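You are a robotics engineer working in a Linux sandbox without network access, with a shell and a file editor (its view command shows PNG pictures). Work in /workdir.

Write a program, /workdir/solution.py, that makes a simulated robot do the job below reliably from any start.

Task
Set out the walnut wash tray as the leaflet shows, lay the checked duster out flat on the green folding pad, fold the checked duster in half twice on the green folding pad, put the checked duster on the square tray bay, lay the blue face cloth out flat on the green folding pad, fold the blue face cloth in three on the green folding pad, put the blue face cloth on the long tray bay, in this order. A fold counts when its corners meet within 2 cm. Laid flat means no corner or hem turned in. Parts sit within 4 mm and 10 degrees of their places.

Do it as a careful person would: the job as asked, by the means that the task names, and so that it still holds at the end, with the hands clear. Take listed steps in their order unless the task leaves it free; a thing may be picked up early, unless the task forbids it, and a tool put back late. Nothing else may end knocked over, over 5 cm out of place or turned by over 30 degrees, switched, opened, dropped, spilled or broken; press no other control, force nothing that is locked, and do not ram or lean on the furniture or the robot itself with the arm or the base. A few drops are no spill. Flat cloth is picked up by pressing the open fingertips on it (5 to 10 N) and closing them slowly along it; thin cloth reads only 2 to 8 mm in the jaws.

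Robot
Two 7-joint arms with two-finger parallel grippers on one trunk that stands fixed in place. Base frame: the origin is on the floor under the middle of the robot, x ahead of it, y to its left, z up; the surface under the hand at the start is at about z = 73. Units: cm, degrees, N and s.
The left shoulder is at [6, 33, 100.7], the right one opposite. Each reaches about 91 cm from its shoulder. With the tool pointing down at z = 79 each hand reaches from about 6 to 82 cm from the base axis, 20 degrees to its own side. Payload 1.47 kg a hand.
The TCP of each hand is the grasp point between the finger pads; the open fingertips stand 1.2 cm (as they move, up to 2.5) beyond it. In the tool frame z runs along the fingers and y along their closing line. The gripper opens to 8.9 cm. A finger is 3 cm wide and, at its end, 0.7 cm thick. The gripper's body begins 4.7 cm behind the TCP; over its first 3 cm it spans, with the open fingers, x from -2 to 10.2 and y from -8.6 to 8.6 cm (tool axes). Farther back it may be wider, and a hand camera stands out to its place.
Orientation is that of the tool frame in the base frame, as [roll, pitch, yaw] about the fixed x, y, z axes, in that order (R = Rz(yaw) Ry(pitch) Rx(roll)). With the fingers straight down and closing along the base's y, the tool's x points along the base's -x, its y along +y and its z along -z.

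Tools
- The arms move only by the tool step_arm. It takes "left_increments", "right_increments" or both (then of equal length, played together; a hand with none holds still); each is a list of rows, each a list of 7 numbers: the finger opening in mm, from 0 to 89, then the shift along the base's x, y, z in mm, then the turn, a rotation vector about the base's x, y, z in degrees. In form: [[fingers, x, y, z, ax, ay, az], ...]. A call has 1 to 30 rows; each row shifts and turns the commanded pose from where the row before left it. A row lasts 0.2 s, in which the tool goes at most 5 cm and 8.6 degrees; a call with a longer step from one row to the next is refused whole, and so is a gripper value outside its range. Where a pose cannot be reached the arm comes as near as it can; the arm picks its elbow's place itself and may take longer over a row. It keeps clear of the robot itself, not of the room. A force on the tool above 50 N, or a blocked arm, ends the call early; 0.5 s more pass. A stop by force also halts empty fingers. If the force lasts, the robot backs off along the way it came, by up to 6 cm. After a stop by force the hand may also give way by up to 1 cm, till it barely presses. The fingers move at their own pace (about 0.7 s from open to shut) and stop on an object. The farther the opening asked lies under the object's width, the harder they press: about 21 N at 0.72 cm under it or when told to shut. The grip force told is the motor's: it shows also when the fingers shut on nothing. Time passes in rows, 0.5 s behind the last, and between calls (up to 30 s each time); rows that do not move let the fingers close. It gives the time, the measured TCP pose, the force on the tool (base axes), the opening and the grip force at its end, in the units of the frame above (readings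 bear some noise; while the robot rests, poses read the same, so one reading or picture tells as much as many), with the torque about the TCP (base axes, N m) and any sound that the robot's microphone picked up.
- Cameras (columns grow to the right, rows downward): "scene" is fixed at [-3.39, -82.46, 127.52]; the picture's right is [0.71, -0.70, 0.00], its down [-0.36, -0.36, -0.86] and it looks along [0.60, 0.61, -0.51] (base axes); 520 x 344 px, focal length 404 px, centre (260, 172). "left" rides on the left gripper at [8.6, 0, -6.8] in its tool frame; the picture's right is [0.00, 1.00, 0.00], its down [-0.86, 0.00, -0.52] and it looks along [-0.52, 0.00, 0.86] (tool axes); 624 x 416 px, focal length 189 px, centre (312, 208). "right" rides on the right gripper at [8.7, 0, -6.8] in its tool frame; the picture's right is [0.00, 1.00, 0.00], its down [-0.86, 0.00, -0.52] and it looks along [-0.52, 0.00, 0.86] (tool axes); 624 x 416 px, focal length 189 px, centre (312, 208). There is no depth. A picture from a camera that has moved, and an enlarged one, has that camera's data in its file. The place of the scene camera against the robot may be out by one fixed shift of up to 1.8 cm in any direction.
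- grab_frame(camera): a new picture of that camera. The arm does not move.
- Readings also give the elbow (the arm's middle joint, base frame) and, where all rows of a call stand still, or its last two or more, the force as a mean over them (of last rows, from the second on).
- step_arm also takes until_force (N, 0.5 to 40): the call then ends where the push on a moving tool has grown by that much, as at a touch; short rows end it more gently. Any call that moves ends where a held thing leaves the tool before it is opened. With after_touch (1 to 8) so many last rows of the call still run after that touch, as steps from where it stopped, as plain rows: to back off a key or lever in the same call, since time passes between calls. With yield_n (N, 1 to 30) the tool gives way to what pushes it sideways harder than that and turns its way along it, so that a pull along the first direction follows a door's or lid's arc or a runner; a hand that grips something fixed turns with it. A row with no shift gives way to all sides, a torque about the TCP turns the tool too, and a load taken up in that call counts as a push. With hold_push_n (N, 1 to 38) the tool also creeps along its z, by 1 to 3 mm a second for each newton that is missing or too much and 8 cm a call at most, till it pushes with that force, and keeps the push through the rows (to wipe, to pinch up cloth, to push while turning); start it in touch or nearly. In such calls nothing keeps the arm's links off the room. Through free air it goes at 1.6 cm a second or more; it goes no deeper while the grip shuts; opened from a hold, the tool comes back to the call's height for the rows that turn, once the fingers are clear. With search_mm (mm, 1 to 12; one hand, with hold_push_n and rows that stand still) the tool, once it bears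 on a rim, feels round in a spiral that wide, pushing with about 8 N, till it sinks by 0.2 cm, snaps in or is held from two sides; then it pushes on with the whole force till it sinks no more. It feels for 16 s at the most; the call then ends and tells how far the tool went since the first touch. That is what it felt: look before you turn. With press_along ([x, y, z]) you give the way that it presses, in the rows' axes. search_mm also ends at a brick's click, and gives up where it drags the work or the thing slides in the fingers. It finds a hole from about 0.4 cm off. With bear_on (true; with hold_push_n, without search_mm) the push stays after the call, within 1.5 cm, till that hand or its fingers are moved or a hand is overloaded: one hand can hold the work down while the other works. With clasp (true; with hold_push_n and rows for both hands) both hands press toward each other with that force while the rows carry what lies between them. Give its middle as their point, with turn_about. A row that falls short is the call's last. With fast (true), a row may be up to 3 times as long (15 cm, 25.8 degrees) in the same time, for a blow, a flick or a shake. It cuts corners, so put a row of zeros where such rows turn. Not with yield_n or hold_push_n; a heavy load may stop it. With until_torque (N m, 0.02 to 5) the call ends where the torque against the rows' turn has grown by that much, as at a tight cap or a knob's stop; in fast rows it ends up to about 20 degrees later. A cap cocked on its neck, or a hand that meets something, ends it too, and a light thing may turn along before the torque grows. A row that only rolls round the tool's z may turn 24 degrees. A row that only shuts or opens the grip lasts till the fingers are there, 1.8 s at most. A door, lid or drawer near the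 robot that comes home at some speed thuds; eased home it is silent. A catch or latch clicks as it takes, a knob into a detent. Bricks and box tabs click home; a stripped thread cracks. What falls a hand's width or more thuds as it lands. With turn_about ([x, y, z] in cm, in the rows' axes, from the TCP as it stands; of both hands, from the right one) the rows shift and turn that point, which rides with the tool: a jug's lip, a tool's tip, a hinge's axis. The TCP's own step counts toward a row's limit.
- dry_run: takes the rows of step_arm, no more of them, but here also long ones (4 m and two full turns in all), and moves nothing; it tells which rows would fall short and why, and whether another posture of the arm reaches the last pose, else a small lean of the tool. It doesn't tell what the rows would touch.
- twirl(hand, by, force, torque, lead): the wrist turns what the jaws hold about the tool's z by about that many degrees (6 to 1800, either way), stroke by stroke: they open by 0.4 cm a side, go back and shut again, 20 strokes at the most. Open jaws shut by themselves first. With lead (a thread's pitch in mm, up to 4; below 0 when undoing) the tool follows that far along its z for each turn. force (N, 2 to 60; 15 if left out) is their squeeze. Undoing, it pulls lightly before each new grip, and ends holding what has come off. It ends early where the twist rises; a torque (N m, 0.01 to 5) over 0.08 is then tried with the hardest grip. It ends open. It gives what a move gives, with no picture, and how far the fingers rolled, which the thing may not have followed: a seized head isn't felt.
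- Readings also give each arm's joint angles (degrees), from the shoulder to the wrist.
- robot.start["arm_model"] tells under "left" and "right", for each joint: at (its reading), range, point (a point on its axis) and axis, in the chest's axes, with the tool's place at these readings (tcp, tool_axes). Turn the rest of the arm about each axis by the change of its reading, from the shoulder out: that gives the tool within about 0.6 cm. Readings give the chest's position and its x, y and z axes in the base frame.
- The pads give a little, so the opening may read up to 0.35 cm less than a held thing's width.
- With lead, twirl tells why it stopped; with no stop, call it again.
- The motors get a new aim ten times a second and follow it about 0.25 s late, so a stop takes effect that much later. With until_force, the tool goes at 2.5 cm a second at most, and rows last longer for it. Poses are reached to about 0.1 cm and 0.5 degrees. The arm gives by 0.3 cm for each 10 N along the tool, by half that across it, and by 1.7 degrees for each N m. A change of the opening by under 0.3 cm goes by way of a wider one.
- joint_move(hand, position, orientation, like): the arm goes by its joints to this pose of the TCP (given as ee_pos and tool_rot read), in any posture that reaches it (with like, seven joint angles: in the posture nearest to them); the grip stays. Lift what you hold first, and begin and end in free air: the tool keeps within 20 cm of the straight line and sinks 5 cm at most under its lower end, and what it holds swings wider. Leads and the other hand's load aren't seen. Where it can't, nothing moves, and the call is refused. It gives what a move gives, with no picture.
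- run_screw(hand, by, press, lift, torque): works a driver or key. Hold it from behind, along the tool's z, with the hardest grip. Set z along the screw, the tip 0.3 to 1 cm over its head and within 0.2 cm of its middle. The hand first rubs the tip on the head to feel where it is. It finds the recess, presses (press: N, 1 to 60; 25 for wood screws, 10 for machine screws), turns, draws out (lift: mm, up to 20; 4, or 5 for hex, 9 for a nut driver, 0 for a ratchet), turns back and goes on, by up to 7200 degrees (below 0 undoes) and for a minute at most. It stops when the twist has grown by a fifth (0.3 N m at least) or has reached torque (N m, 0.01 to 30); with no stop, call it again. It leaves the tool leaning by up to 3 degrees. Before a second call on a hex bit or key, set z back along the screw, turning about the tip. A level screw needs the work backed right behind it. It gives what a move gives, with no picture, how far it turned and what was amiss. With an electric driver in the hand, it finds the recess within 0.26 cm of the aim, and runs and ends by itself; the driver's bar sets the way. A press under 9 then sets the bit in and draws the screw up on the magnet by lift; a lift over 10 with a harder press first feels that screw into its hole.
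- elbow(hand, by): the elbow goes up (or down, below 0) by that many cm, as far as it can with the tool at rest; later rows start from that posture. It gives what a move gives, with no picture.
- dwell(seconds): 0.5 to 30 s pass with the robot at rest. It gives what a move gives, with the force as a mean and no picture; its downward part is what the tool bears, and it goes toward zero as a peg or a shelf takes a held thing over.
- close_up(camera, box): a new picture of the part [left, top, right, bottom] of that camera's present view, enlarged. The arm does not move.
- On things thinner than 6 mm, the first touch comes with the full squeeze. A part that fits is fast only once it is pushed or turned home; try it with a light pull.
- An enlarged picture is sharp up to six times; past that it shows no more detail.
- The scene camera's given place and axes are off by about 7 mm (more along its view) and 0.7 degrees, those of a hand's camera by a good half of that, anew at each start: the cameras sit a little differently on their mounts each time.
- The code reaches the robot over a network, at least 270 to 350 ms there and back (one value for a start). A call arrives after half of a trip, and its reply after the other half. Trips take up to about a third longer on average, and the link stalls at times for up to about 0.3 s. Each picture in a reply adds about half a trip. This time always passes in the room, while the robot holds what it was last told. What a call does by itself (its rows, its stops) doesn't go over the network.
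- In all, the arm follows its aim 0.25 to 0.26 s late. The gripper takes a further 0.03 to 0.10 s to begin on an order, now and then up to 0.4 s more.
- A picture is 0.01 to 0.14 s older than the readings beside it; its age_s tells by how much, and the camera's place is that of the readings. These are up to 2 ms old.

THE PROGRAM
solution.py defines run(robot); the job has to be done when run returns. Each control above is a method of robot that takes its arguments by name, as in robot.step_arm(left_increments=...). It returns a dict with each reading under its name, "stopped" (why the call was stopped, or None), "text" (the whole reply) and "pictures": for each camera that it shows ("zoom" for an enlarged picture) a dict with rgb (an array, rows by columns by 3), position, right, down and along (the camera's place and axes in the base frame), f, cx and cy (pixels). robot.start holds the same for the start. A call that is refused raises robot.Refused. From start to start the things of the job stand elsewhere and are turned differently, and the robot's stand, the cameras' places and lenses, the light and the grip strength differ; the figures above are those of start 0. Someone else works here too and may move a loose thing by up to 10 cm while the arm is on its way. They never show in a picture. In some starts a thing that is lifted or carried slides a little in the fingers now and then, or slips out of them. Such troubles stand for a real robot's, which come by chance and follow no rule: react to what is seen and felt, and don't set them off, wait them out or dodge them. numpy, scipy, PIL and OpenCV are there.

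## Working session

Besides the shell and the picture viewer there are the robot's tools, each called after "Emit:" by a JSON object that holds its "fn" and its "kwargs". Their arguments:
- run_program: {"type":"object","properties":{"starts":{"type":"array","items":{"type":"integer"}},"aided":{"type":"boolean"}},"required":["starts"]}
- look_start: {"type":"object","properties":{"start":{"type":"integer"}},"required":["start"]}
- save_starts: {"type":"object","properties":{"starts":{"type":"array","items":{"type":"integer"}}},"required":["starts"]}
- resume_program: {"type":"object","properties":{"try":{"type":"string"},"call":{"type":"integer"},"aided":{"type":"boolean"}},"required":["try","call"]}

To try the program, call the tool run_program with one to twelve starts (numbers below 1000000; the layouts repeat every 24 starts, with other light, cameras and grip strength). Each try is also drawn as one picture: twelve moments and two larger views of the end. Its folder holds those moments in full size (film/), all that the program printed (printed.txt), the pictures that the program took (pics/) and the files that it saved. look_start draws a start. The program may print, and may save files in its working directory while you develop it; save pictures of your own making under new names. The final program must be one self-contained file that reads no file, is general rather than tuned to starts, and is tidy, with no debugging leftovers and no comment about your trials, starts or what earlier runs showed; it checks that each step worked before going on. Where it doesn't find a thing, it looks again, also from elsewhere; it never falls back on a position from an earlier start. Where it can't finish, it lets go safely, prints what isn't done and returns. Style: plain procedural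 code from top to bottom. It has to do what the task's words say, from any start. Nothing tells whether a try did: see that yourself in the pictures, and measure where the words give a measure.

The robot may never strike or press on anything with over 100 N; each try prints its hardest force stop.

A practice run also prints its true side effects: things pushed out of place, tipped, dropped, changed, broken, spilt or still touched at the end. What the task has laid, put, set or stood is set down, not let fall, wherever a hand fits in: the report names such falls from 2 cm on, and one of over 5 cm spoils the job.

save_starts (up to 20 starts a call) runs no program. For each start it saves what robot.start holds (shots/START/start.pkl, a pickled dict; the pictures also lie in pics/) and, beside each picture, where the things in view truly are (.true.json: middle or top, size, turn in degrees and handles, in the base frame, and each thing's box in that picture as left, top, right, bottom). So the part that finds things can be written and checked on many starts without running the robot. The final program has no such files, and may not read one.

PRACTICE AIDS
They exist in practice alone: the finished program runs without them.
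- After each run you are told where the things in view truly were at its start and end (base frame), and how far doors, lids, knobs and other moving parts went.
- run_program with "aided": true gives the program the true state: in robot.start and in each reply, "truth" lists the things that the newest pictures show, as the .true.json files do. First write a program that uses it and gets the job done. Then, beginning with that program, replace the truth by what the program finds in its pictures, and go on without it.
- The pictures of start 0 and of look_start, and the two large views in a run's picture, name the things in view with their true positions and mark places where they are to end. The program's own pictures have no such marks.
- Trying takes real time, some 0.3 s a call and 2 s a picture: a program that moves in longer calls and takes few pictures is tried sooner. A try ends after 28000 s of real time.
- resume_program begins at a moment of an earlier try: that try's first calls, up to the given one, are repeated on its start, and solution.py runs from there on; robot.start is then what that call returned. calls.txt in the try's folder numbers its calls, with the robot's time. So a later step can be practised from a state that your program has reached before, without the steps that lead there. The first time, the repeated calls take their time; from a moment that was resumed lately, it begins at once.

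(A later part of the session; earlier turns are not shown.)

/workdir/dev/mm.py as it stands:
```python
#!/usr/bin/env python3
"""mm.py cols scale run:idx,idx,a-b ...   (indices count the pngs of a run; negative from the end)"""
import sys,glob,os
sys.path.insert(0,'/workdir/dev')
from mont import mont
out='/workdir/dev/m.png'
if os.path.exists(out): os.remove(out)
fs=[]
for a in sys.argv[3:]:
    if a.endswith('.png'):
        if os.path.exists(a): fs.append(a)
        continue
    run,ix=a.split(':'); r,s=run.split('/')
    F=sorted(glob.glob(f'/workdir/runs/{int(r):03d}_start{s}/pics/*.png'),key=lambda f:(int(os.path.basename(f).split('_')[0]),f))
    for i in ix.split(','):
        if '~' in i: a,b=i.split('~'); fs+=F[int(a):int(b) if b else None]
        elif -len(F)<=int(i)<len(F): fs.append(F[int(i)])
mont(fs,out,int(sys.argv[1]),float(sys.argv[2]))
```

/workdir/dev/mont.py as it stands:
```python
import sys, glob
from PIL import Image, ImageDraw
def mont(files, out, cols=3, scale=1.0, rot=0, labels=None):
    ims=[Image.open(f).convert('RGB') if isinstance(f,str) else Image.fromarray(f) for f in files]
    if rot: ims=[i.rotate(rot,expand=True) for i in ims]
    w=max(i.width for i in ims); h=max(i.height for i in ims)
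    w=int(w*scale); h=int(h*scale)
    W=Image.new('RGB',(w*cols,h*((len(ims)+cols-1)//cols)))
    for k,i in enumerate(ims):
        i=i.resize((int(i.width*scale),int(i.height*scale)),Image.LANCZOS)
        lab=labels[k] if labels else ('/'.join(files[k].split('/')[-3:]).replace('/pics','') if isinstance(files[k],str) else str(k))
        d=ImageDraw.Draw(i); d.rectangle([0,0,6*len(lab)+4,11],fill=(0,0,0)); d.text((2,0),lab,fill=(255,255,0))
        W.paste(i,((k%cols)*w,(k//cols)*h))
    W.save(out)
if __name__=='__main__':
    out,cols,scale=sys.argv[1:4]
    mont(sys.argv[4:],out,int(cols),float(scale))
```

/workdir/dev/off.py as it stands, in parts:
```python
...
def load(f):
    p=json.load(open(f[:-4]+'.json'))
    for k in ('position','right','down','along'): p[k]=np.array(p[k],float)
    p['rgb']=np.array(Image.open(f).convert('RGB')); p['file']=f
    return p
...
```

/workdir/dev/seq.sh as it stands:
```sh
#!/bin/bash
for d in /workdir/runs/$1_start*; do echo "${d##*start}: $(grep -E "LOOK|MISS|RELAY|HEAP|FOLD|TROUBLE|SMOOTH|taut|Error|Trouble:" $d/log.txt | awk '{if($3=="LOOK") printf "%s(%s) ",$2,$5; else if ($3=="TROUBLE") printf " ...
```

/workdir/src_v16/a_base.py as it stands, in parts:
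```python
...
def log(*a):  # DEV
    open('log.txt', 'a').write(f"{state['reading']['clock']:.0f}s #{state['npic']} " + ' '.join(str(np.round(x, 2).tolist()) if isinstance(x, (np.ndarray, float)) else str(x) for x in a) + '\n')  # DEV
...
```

View /workdir/dev/m.png

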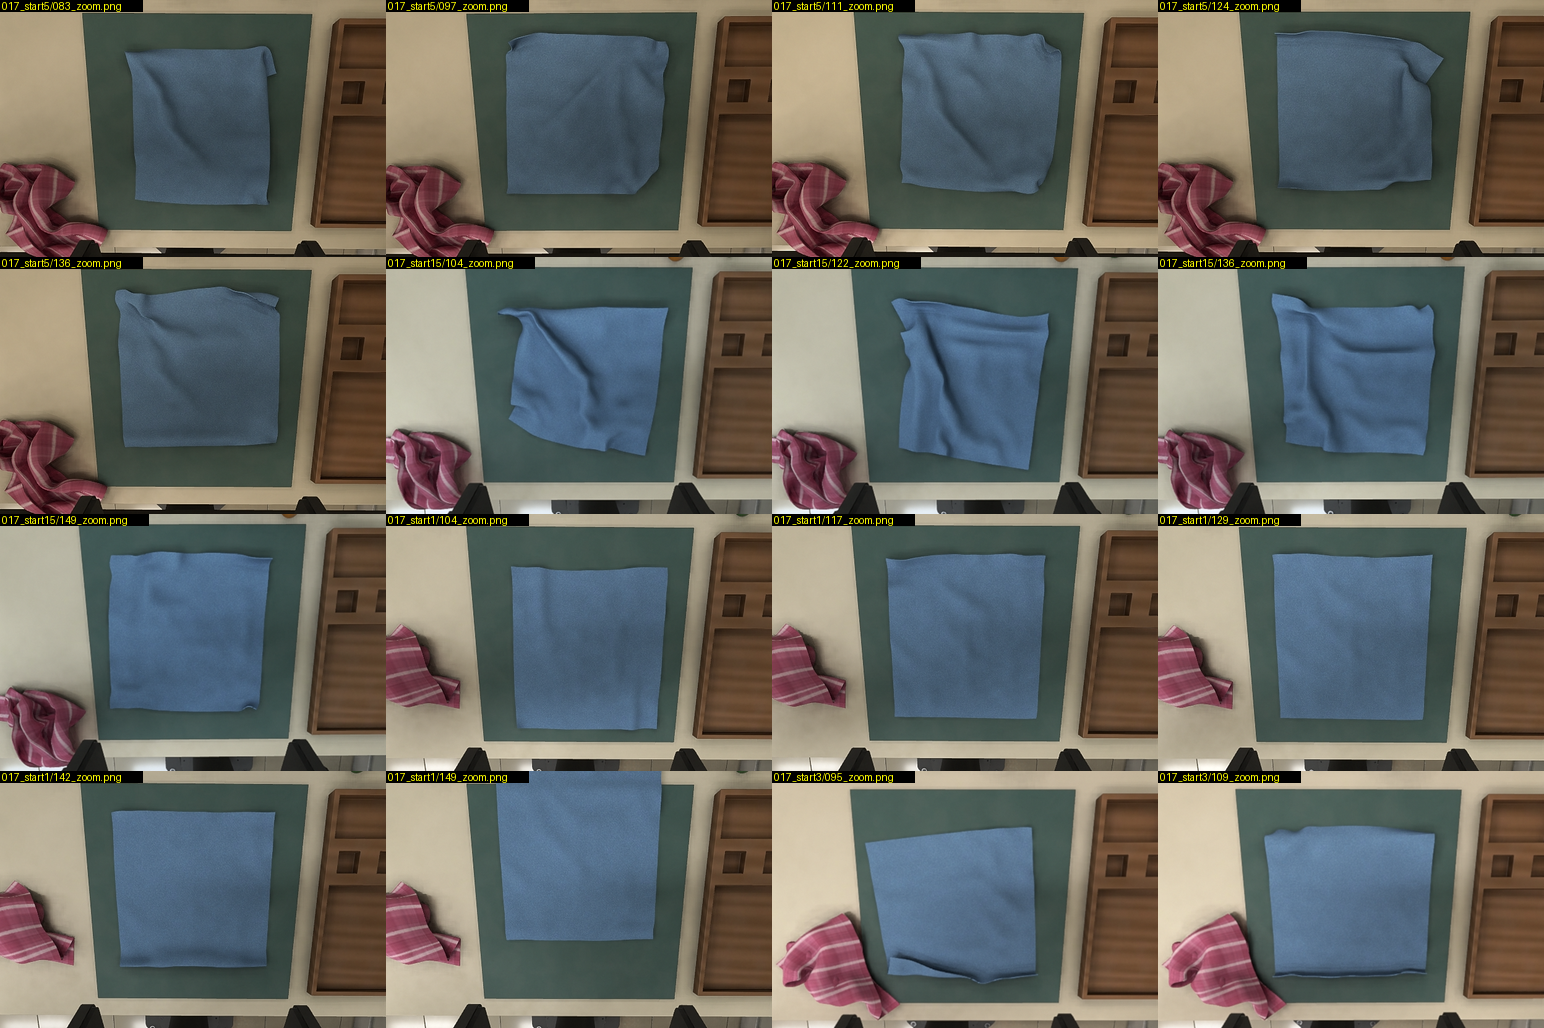

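```bash
cd /workdir && python3 - <<'E'
import json,glob
for t in json.load(open(sorted(glob.glob('shots/0/pics/*scene*.true.json'))[0])):
    if isinstance(t,dict) and ('bay' in t['name'] or 'pad' in t['name']): print(t)
E
bash dev/seq.sh 016; sed -n '/^def fold_over/,/^def bay_middle/p' src_v16/c_cloth.py | head -70
```

```text
0: #13(190) H t #22(687) R M M #24(705) R #26(735) S0 #28(759) R M #30(736) F #33(380) #36(242) #40(240) 
1: #13(132) H t #25(425) R #27(585) R #29(601) R #31(592) F #34(411) M #37(211) #41(199) 
10: #13(163) #14(161) H t #23(724) R #25(734) R #27(726) S0 #29(765) R #31(698) F #34(377) #37(238) #41(256) 
11: #13(117) H t #22(525) R #24(609) R #26(619) R #28(633) F #31(373) #34(194) !!<run_path>.Trouble: the left hand did not get there
12: #13(146) #14(161) H t #23(635) R #25(751) R #27(726) R #29(762) F #32(380) #35(197) #39(163) 
16: #13(324) H M T<cloth is not in> #14(217) #15(350) H t #24(660) R #26(720) R #28(724) F #31(385) #34(202) #38(159) 
3: #13(140) H t #22(520) R #24(607) R #26(612) R #28(615) S0 #30(613) F #33(421) #36(227) !!<run_path>.Trouble: the left hand did not get there
4: #13(151) H t #22(394) H t #31(643) R M #33(672) R M #35(747) F #38(365) #41(246) #45(244) 
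5: #13(177) #14(175) H t #26(398) R #28(593) R #30(603) R #32(611) F !!<run_path>.Trouble: the hem was not caught
6: #13(180) #14(181) H t #23(643) R #25(634) R #27(737) R #29(754) F M #32(376) #35(251) #39(238) 
7: #13(137) H t #31(293) H t #40(490) R #42(601) F #45(433) #48(194) #52(188) 
9: #13(152) H t #22(466) R #24(579) R #26(587) R #28(550) S0 #30(577) R #32(584) R #34(575) S0 #36(595) F #39(399) M M #42(206) #45(293) 
def fold_over(line, way, share, prefer, level, both=True):
    """Takes the hem that faces that way and turns it over onto the line that lies at this share of the cloth's length."""
    ends, normal = hem_facing(quadrangle(line), way)
    target = fold_line(line, -way, share)
    last, _, last_angle = stand_abreast(target + (BITE + state.get('allow', 0.6)) * normal, prefer)
    first, span, angle = stand_abreast(drawn_in(ends, 1.8) - BITE * normal, prefer)
    span, radius = span * both, norm(last - first) / 2
    hands = HANDS if both else ['right']
    pinch(lambda height: abreast(first, height, span, angle), 45, dict.fromkeys(hands, normal))
    arc = []
    for turn in range(20, 181, 20):
        along, up = (1 - direction(turn)[0]) / 2, direction(turn)[1]
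        arc.append({**abreast(first + along * (last - first), 0.75 * radius * up + level, span, angle + along * (last_angle - angle)), 'step': 1.5})
    move(*arc[:5])
    view()  # DEV
    if not holds_cloth(*hands):
        raise Trouble('the hem was not caught')
    move(*arc[5:])
    view()  # DEV
    let_go(hands, -normal, sweep=state.get('sweep', 3))


def bay_middle(bay):
```

```bash
cd /workdir && python3 - <<'E'
import pickle
R=pickle.load(open('runs/017_start1/log.pkl','rb'))
seen={}
for r in R:
    for x in (r.get('truth') or []):
        if 'bay' in x['name'] or 'pad' in x['name']: seen[x['name']]=x
print(seen)
E
grep -h TRUE runs/016_start12/log.txt | tail -3;grep -h TRUE runs/016_start16/log.txt | tail -3; python3 dev/mm.py 4 0.62 16/12:31~35 16/16:30~34 16/0:32~36 16/10:33~37
```

```text
{'green folding pad': {'name': 'green folding pad', 'top': [50.5, -1.5, 73.3], 'size': [34.0, 34.0], 'yaw': 90.0}, 'square tray bay': {'name': 'square tray bay', 'top': [44.3, -31.2, 73.6], 'size': [17.4, 17.4], 'yaw': 90.0}, 'long tray bay': {'name': 'long tray bay', 'top': [50.5, -46.6, 73.6], 'size': [11.8, 29.9], 'yaw': 90.0}}
284s #32 TRUE [[-9.2, 13.3, 3.3], [-9.5, -13.3, 0.7], [3.1, -13.1, 1.3], [3.3, 13.8, 0.1]] top 3.3
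311s #35 TRUE [[-9.4, 13.5, 2.8], [-10.4, 0.2, 0.6], [3.4, 0.4, 0.1], [3.3, 13.8, 0.1]] top 3.6
349s #39 TRUE [[-12.0, -37.2, 0.4], [-0.1, -35.2, 2.3], [0.8, -24.4, 1.6], [-11.8, -23.6, 1.6]] top 4.0
284s #31 TRUE [[-13.4, 12.8, 0.6], [-12.0, -14.3, 0.1], [1.5, -13.8, 1.7], [-0.0, 13.9, 0.3]] top 1.7
312s #34 TRUE [[-13.4, 12.8, 0.3], [-12.4, -1.0, 0.3], [1.2, 0.1, 0.2], [0.1, 13.9, 0.3]] top 2.8
349s #38 TRUE [[-11.0, -23.2, 0.5], [-12.3, -35.5, 1.9], [-0.2, -33.4, 3.3], [-0.7, -23.0, 1.6]] top 5.0
```

View /workdir/dev/m.png

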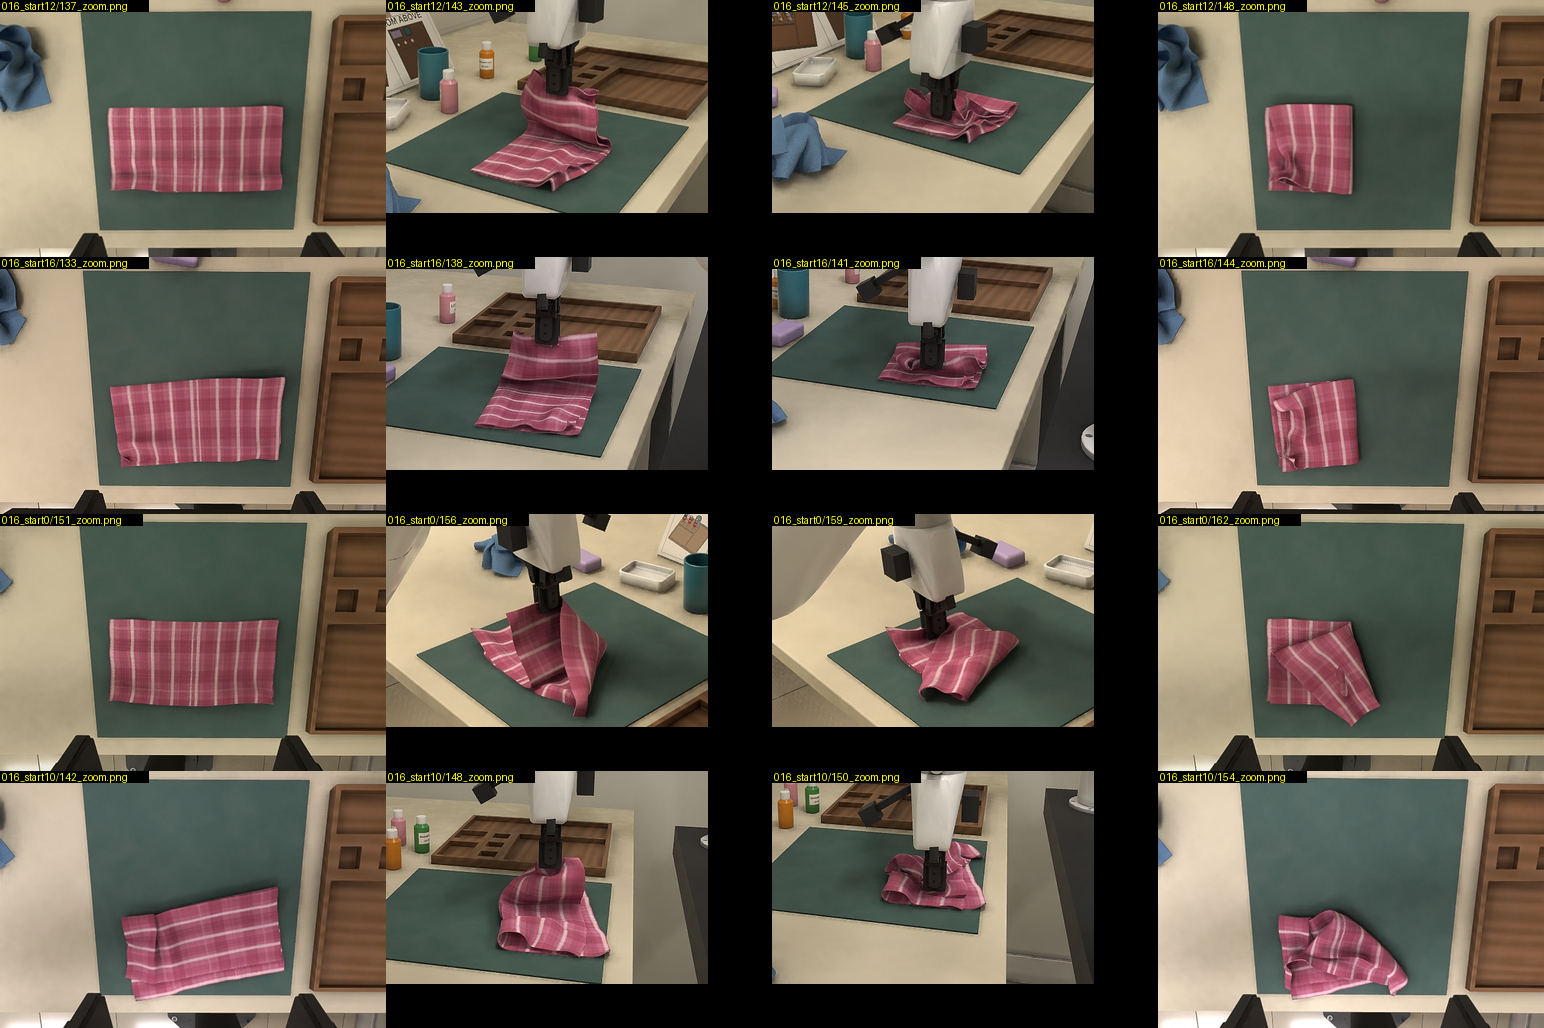

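```bash
cd /workdir && grep -E "short|early" runs/017_start11/log.txt | cut -c1-220 | tail -4; python3 - <<'E'
import pickle,numpy as np
m=pickle.load(open('shots/0/start.pkl','rb'))['arm_model']
print(m['left']['range'],m['right']['range'])
for s,h,a,b in ((16,'left',170,390),(11,'right',120,175)):
    R=pickle.load(open(f'runs/017_start{s}/log.pkl','rb')); last=None
    for r in R:
        if 'left_ee_pos' in r and a<r['clock']<b:
            j=np.round(r[h+'_joint angles']).astype(int)
            if last is None or abs(j-last).max()>30: print(s,round(r['clock']),np.round(r[h+'_ee_pos']).astype(int),j); last=j
E
grep -E "tip|apex|took|taut|TROUBLE" runs/017_start7/log.txt | sed -E 's/rt=[0-9]+ //' | cut -c1-190
```

```text
171s #24 early chest axes: [[1.0, 0.0, 0.0], [0.0, 1.0, 0.0], [0.0, 0.0, 1.0]]
172s #24 early chest axes: [[1.0, 0.0, 0.0], [0.0, 1.0, 0.0], [0.0, 0.0, 1.0]]
172s #24 short right [51.41, 27.55, 76.92, 175.95, 29.93, -2.12, 45.0] [51.43, 27.59, 82.26] [176.15, 30.12, -2.21] [41.4, 69.0, 45.2, 50.4, -75.2, 71.2, 89.7]
428s #44 short of the bay 0.0 [15.0, -6.0]
[[-175.0, 175.0], [-116.0, 118.0], [-175.0, 175.0], [-3.0, 181.0], [-175.0, 175.0], [-95.0, 178.0], [-175.0, 175.0]] [[-175.0, 175.0], [-116.0, 118.0], [-175.0, 175.0], [-3.0, 181.0], [-175.0, 175.0], [-95.0, 178.0], [-175.0, 175.0]]
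16 171 [55 21 85] [-33  20  50 119 -21  49 118]
16 176 [ 33   9 102] [ -1 -47  41 143  20  60  27]
16 180 [28 19 77] [-26 -23  70 167  45  32  94]
16 194 [ 38  21 106] [-30 -38  38 127  22  84  89]
16 203 [53 21 76] [-116  -34  130  123   41   41   77]
16 211 [ 33   8 102] [-85  41 146 140 -42  72  78]
16 215 [32 19 77] [-95  11 118 164 -25  24 130]
16 222 [ 38  20 106] [-106   37  142  127  -22   84  134]
16 232 [53 20 76] [-116  -34  131  123   40   41   77]
16 239 [ 33   9 102] [-86  41 147 140 -42  71  79]
16 244 [30 22 77] [-106   18  121  168  -34   28  140]
16 251 [ 38  21 106] [-106   37  142  127  -22   84  134]
16 260 [53 20 76] [-117  -34  131  123   40   41   77]
16 268 [ 33   9 102] [-86  40 146 140 -42  71  78]
16 272 [54 19 76] [-115  -38  129  118   44   44   79]
16 280 [ 37  19 107] [-37 -40  42 123  25  90  88]
16 285 [55 19 76] [-113  -41  126  118   48   46   74]
16 293 [ 33   9 102] [ -6 -50  44 142  25  61  22]
16 297 [43 21 76] [-92 -23 115 144  41  32  77]
16 323 [43 21 90] [-51 -27  66 139  30  57  83]
16 327 [44 19 78] [-91 -23 114 140  37  36  84]
16 329 [40 19 76] [-112  -22  156  168   31  -39  108]
16 334 [39 19 87] [-145  -12  171  119  176  -46  -62]
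16 348 [ 33   9 102] [ -99    5  156  113  159  -62 -115]
16 352 [ 35  42 104] [-111   18  111  110  163  -77  -85]
16 375 [52  6 77] [   3   71   63   70  118  -73 -119]
16 385 [52  7 77] [  18   86   67   28  120  -92 -140]
11 121 [31 -7 95] [-92  90  88 166 -55  30 142]
11 128 [37  2 91] [-61  82  78 148 -65  12 150]
11 134 [33 -7 77] [-55  49  75 152 -77  28 176]
11 138 [42  9 97] [ 13  41  62  78 -40  96 164]
11 141 [47  7 76] [ -6  58  62 101 -58  60 128]
11 154 [ 38  -2 108] [-52  28 114 106 -26  86 156]
11 163 [33 -7 77] [-46  30  69 154 -52  12 160]
11 165 [ 33 -10  85] [-82  41 106 158 -42  32 151]
11 167 [42  9 96] [ 14  39  58  79 -37  94 163]
11 171 [51 28 82] [ 42  69  45  50 -75  71  90]
80s #16 tip [40.0, 4.44, 104.36] len 17.54
86s #16 [took] L[42.15, 3.43, 121.71] w0.48 R[39.96, 4.26, 105.26] w0.15
98s #19 tip [40.03, 7.18, 104.56] len 17.85
107s #19 [took] L[39.78, 7.51, 105.53] w0.37 R[41.72, 3.31, 121.9] w0.15
120s #22 tip [39.93, -5.57, 104.04] len 20.2
126s #22 [took] L[42.09, 3.21, 122.1] w0.37 R[39.77, -5.87, 104.97] w0.29
140s #25 tip [42.06, 10.67, 101.74] len 21.56
148s #25 [took] L[42.06, 11.37, 102.41] w0.35 R[41.99, 3.36, 122.07] w0.29
158s #26 apex [(-11, -11, 111, 4.9, 22), (-7, -8, 142, 7.4, 19), (-12, 11, 103, 3.4, 1), (-16, 9, 125, 4.3, 4)]
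172s #26 [taut] L[42.2, 15.36, 107.76] w0.35 R[41.95, -8.87, 107.52] w0.38
211s #31 tip [44.27, -1.55, 102.84] len 19.6
220s #31 [took] L[41.83, 3.28, 121.74] w0.53 R[44.35, -1.79, 103.83] w0.37
233s #34 tip [-39.77, -42.07, 69.04] len 107.52
233s #34 TROUBLE the lowest point of the cloth is not clear
268s #38 tip [37.08, 2.96, 89.61] len 32.27
273s #38 [took] L[41.83, 3.31, 121.53] w0.97 R[37.14, 2.47, 90.46] w0.14
287s #41 tip [40.55, 10.12, 93.77] len 29.32
292s #41 [took] L[40.42, 10.39, 94.82] w0.16 R[42.2, 3.4, 122.27] w0.14
302s #42 apex [(-12, -14, 131, 5.6, 28), (-7, -12, 141, 4.7, 26), (3, -3, 125, 4.8, 23), (5, 3, 91, 0.4, 20), (-13, 15, 74, 2.0, 1), (-14, -15, 67, 3.3, 29)]
322s #42 [taut] L[41.83, 13.09, 107.63] w0.16 R[42.19, -6.56, 107.96] w0.24
361s #47 tip [40.17, -2.17, 100.73] len 21.68
367s #47 [took] L[41.86, 3.06, 121.75] w0.21 R[40.08, -2.4, 101.65] w0.18
382s #50 tip [39.12, -0.47, 101.69] len 21.0
388s #50 [took] L[38.93, -0.11, 102.5] w0.2 R[41.93, 3.18, 122.17] w0.18
402s #53 tip [40.95, -2.48, 107.08] len 16.16
407s #53 [took] L[41.76, 3.3, 122.19] w0.2 R[41.16, -2.89, 107.99] w0.3
421s #56 tip [39.78, 10.78, 101.77] len 22.1
426s #56 [took] L[39.96, 11.12, 102.54] w0.19 R[41.79, 3.34, 122.48] w0.3
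437s #57 apex [(-12, -12, 157, 8.2, 23), (-6, -9, 87, 1.8, 21), (-7, 10, 87, 0.8, 5), (-13, 11, 78, 4.6, 1), (-17, 11, 58, 2.8, 5), (-14, -13, 96, 0.9, 24)]
458s #57 [taut] L[41.83, 15.31, 107.7] w0.16 R[41.82, -8.67, 107.78] w0.33
```

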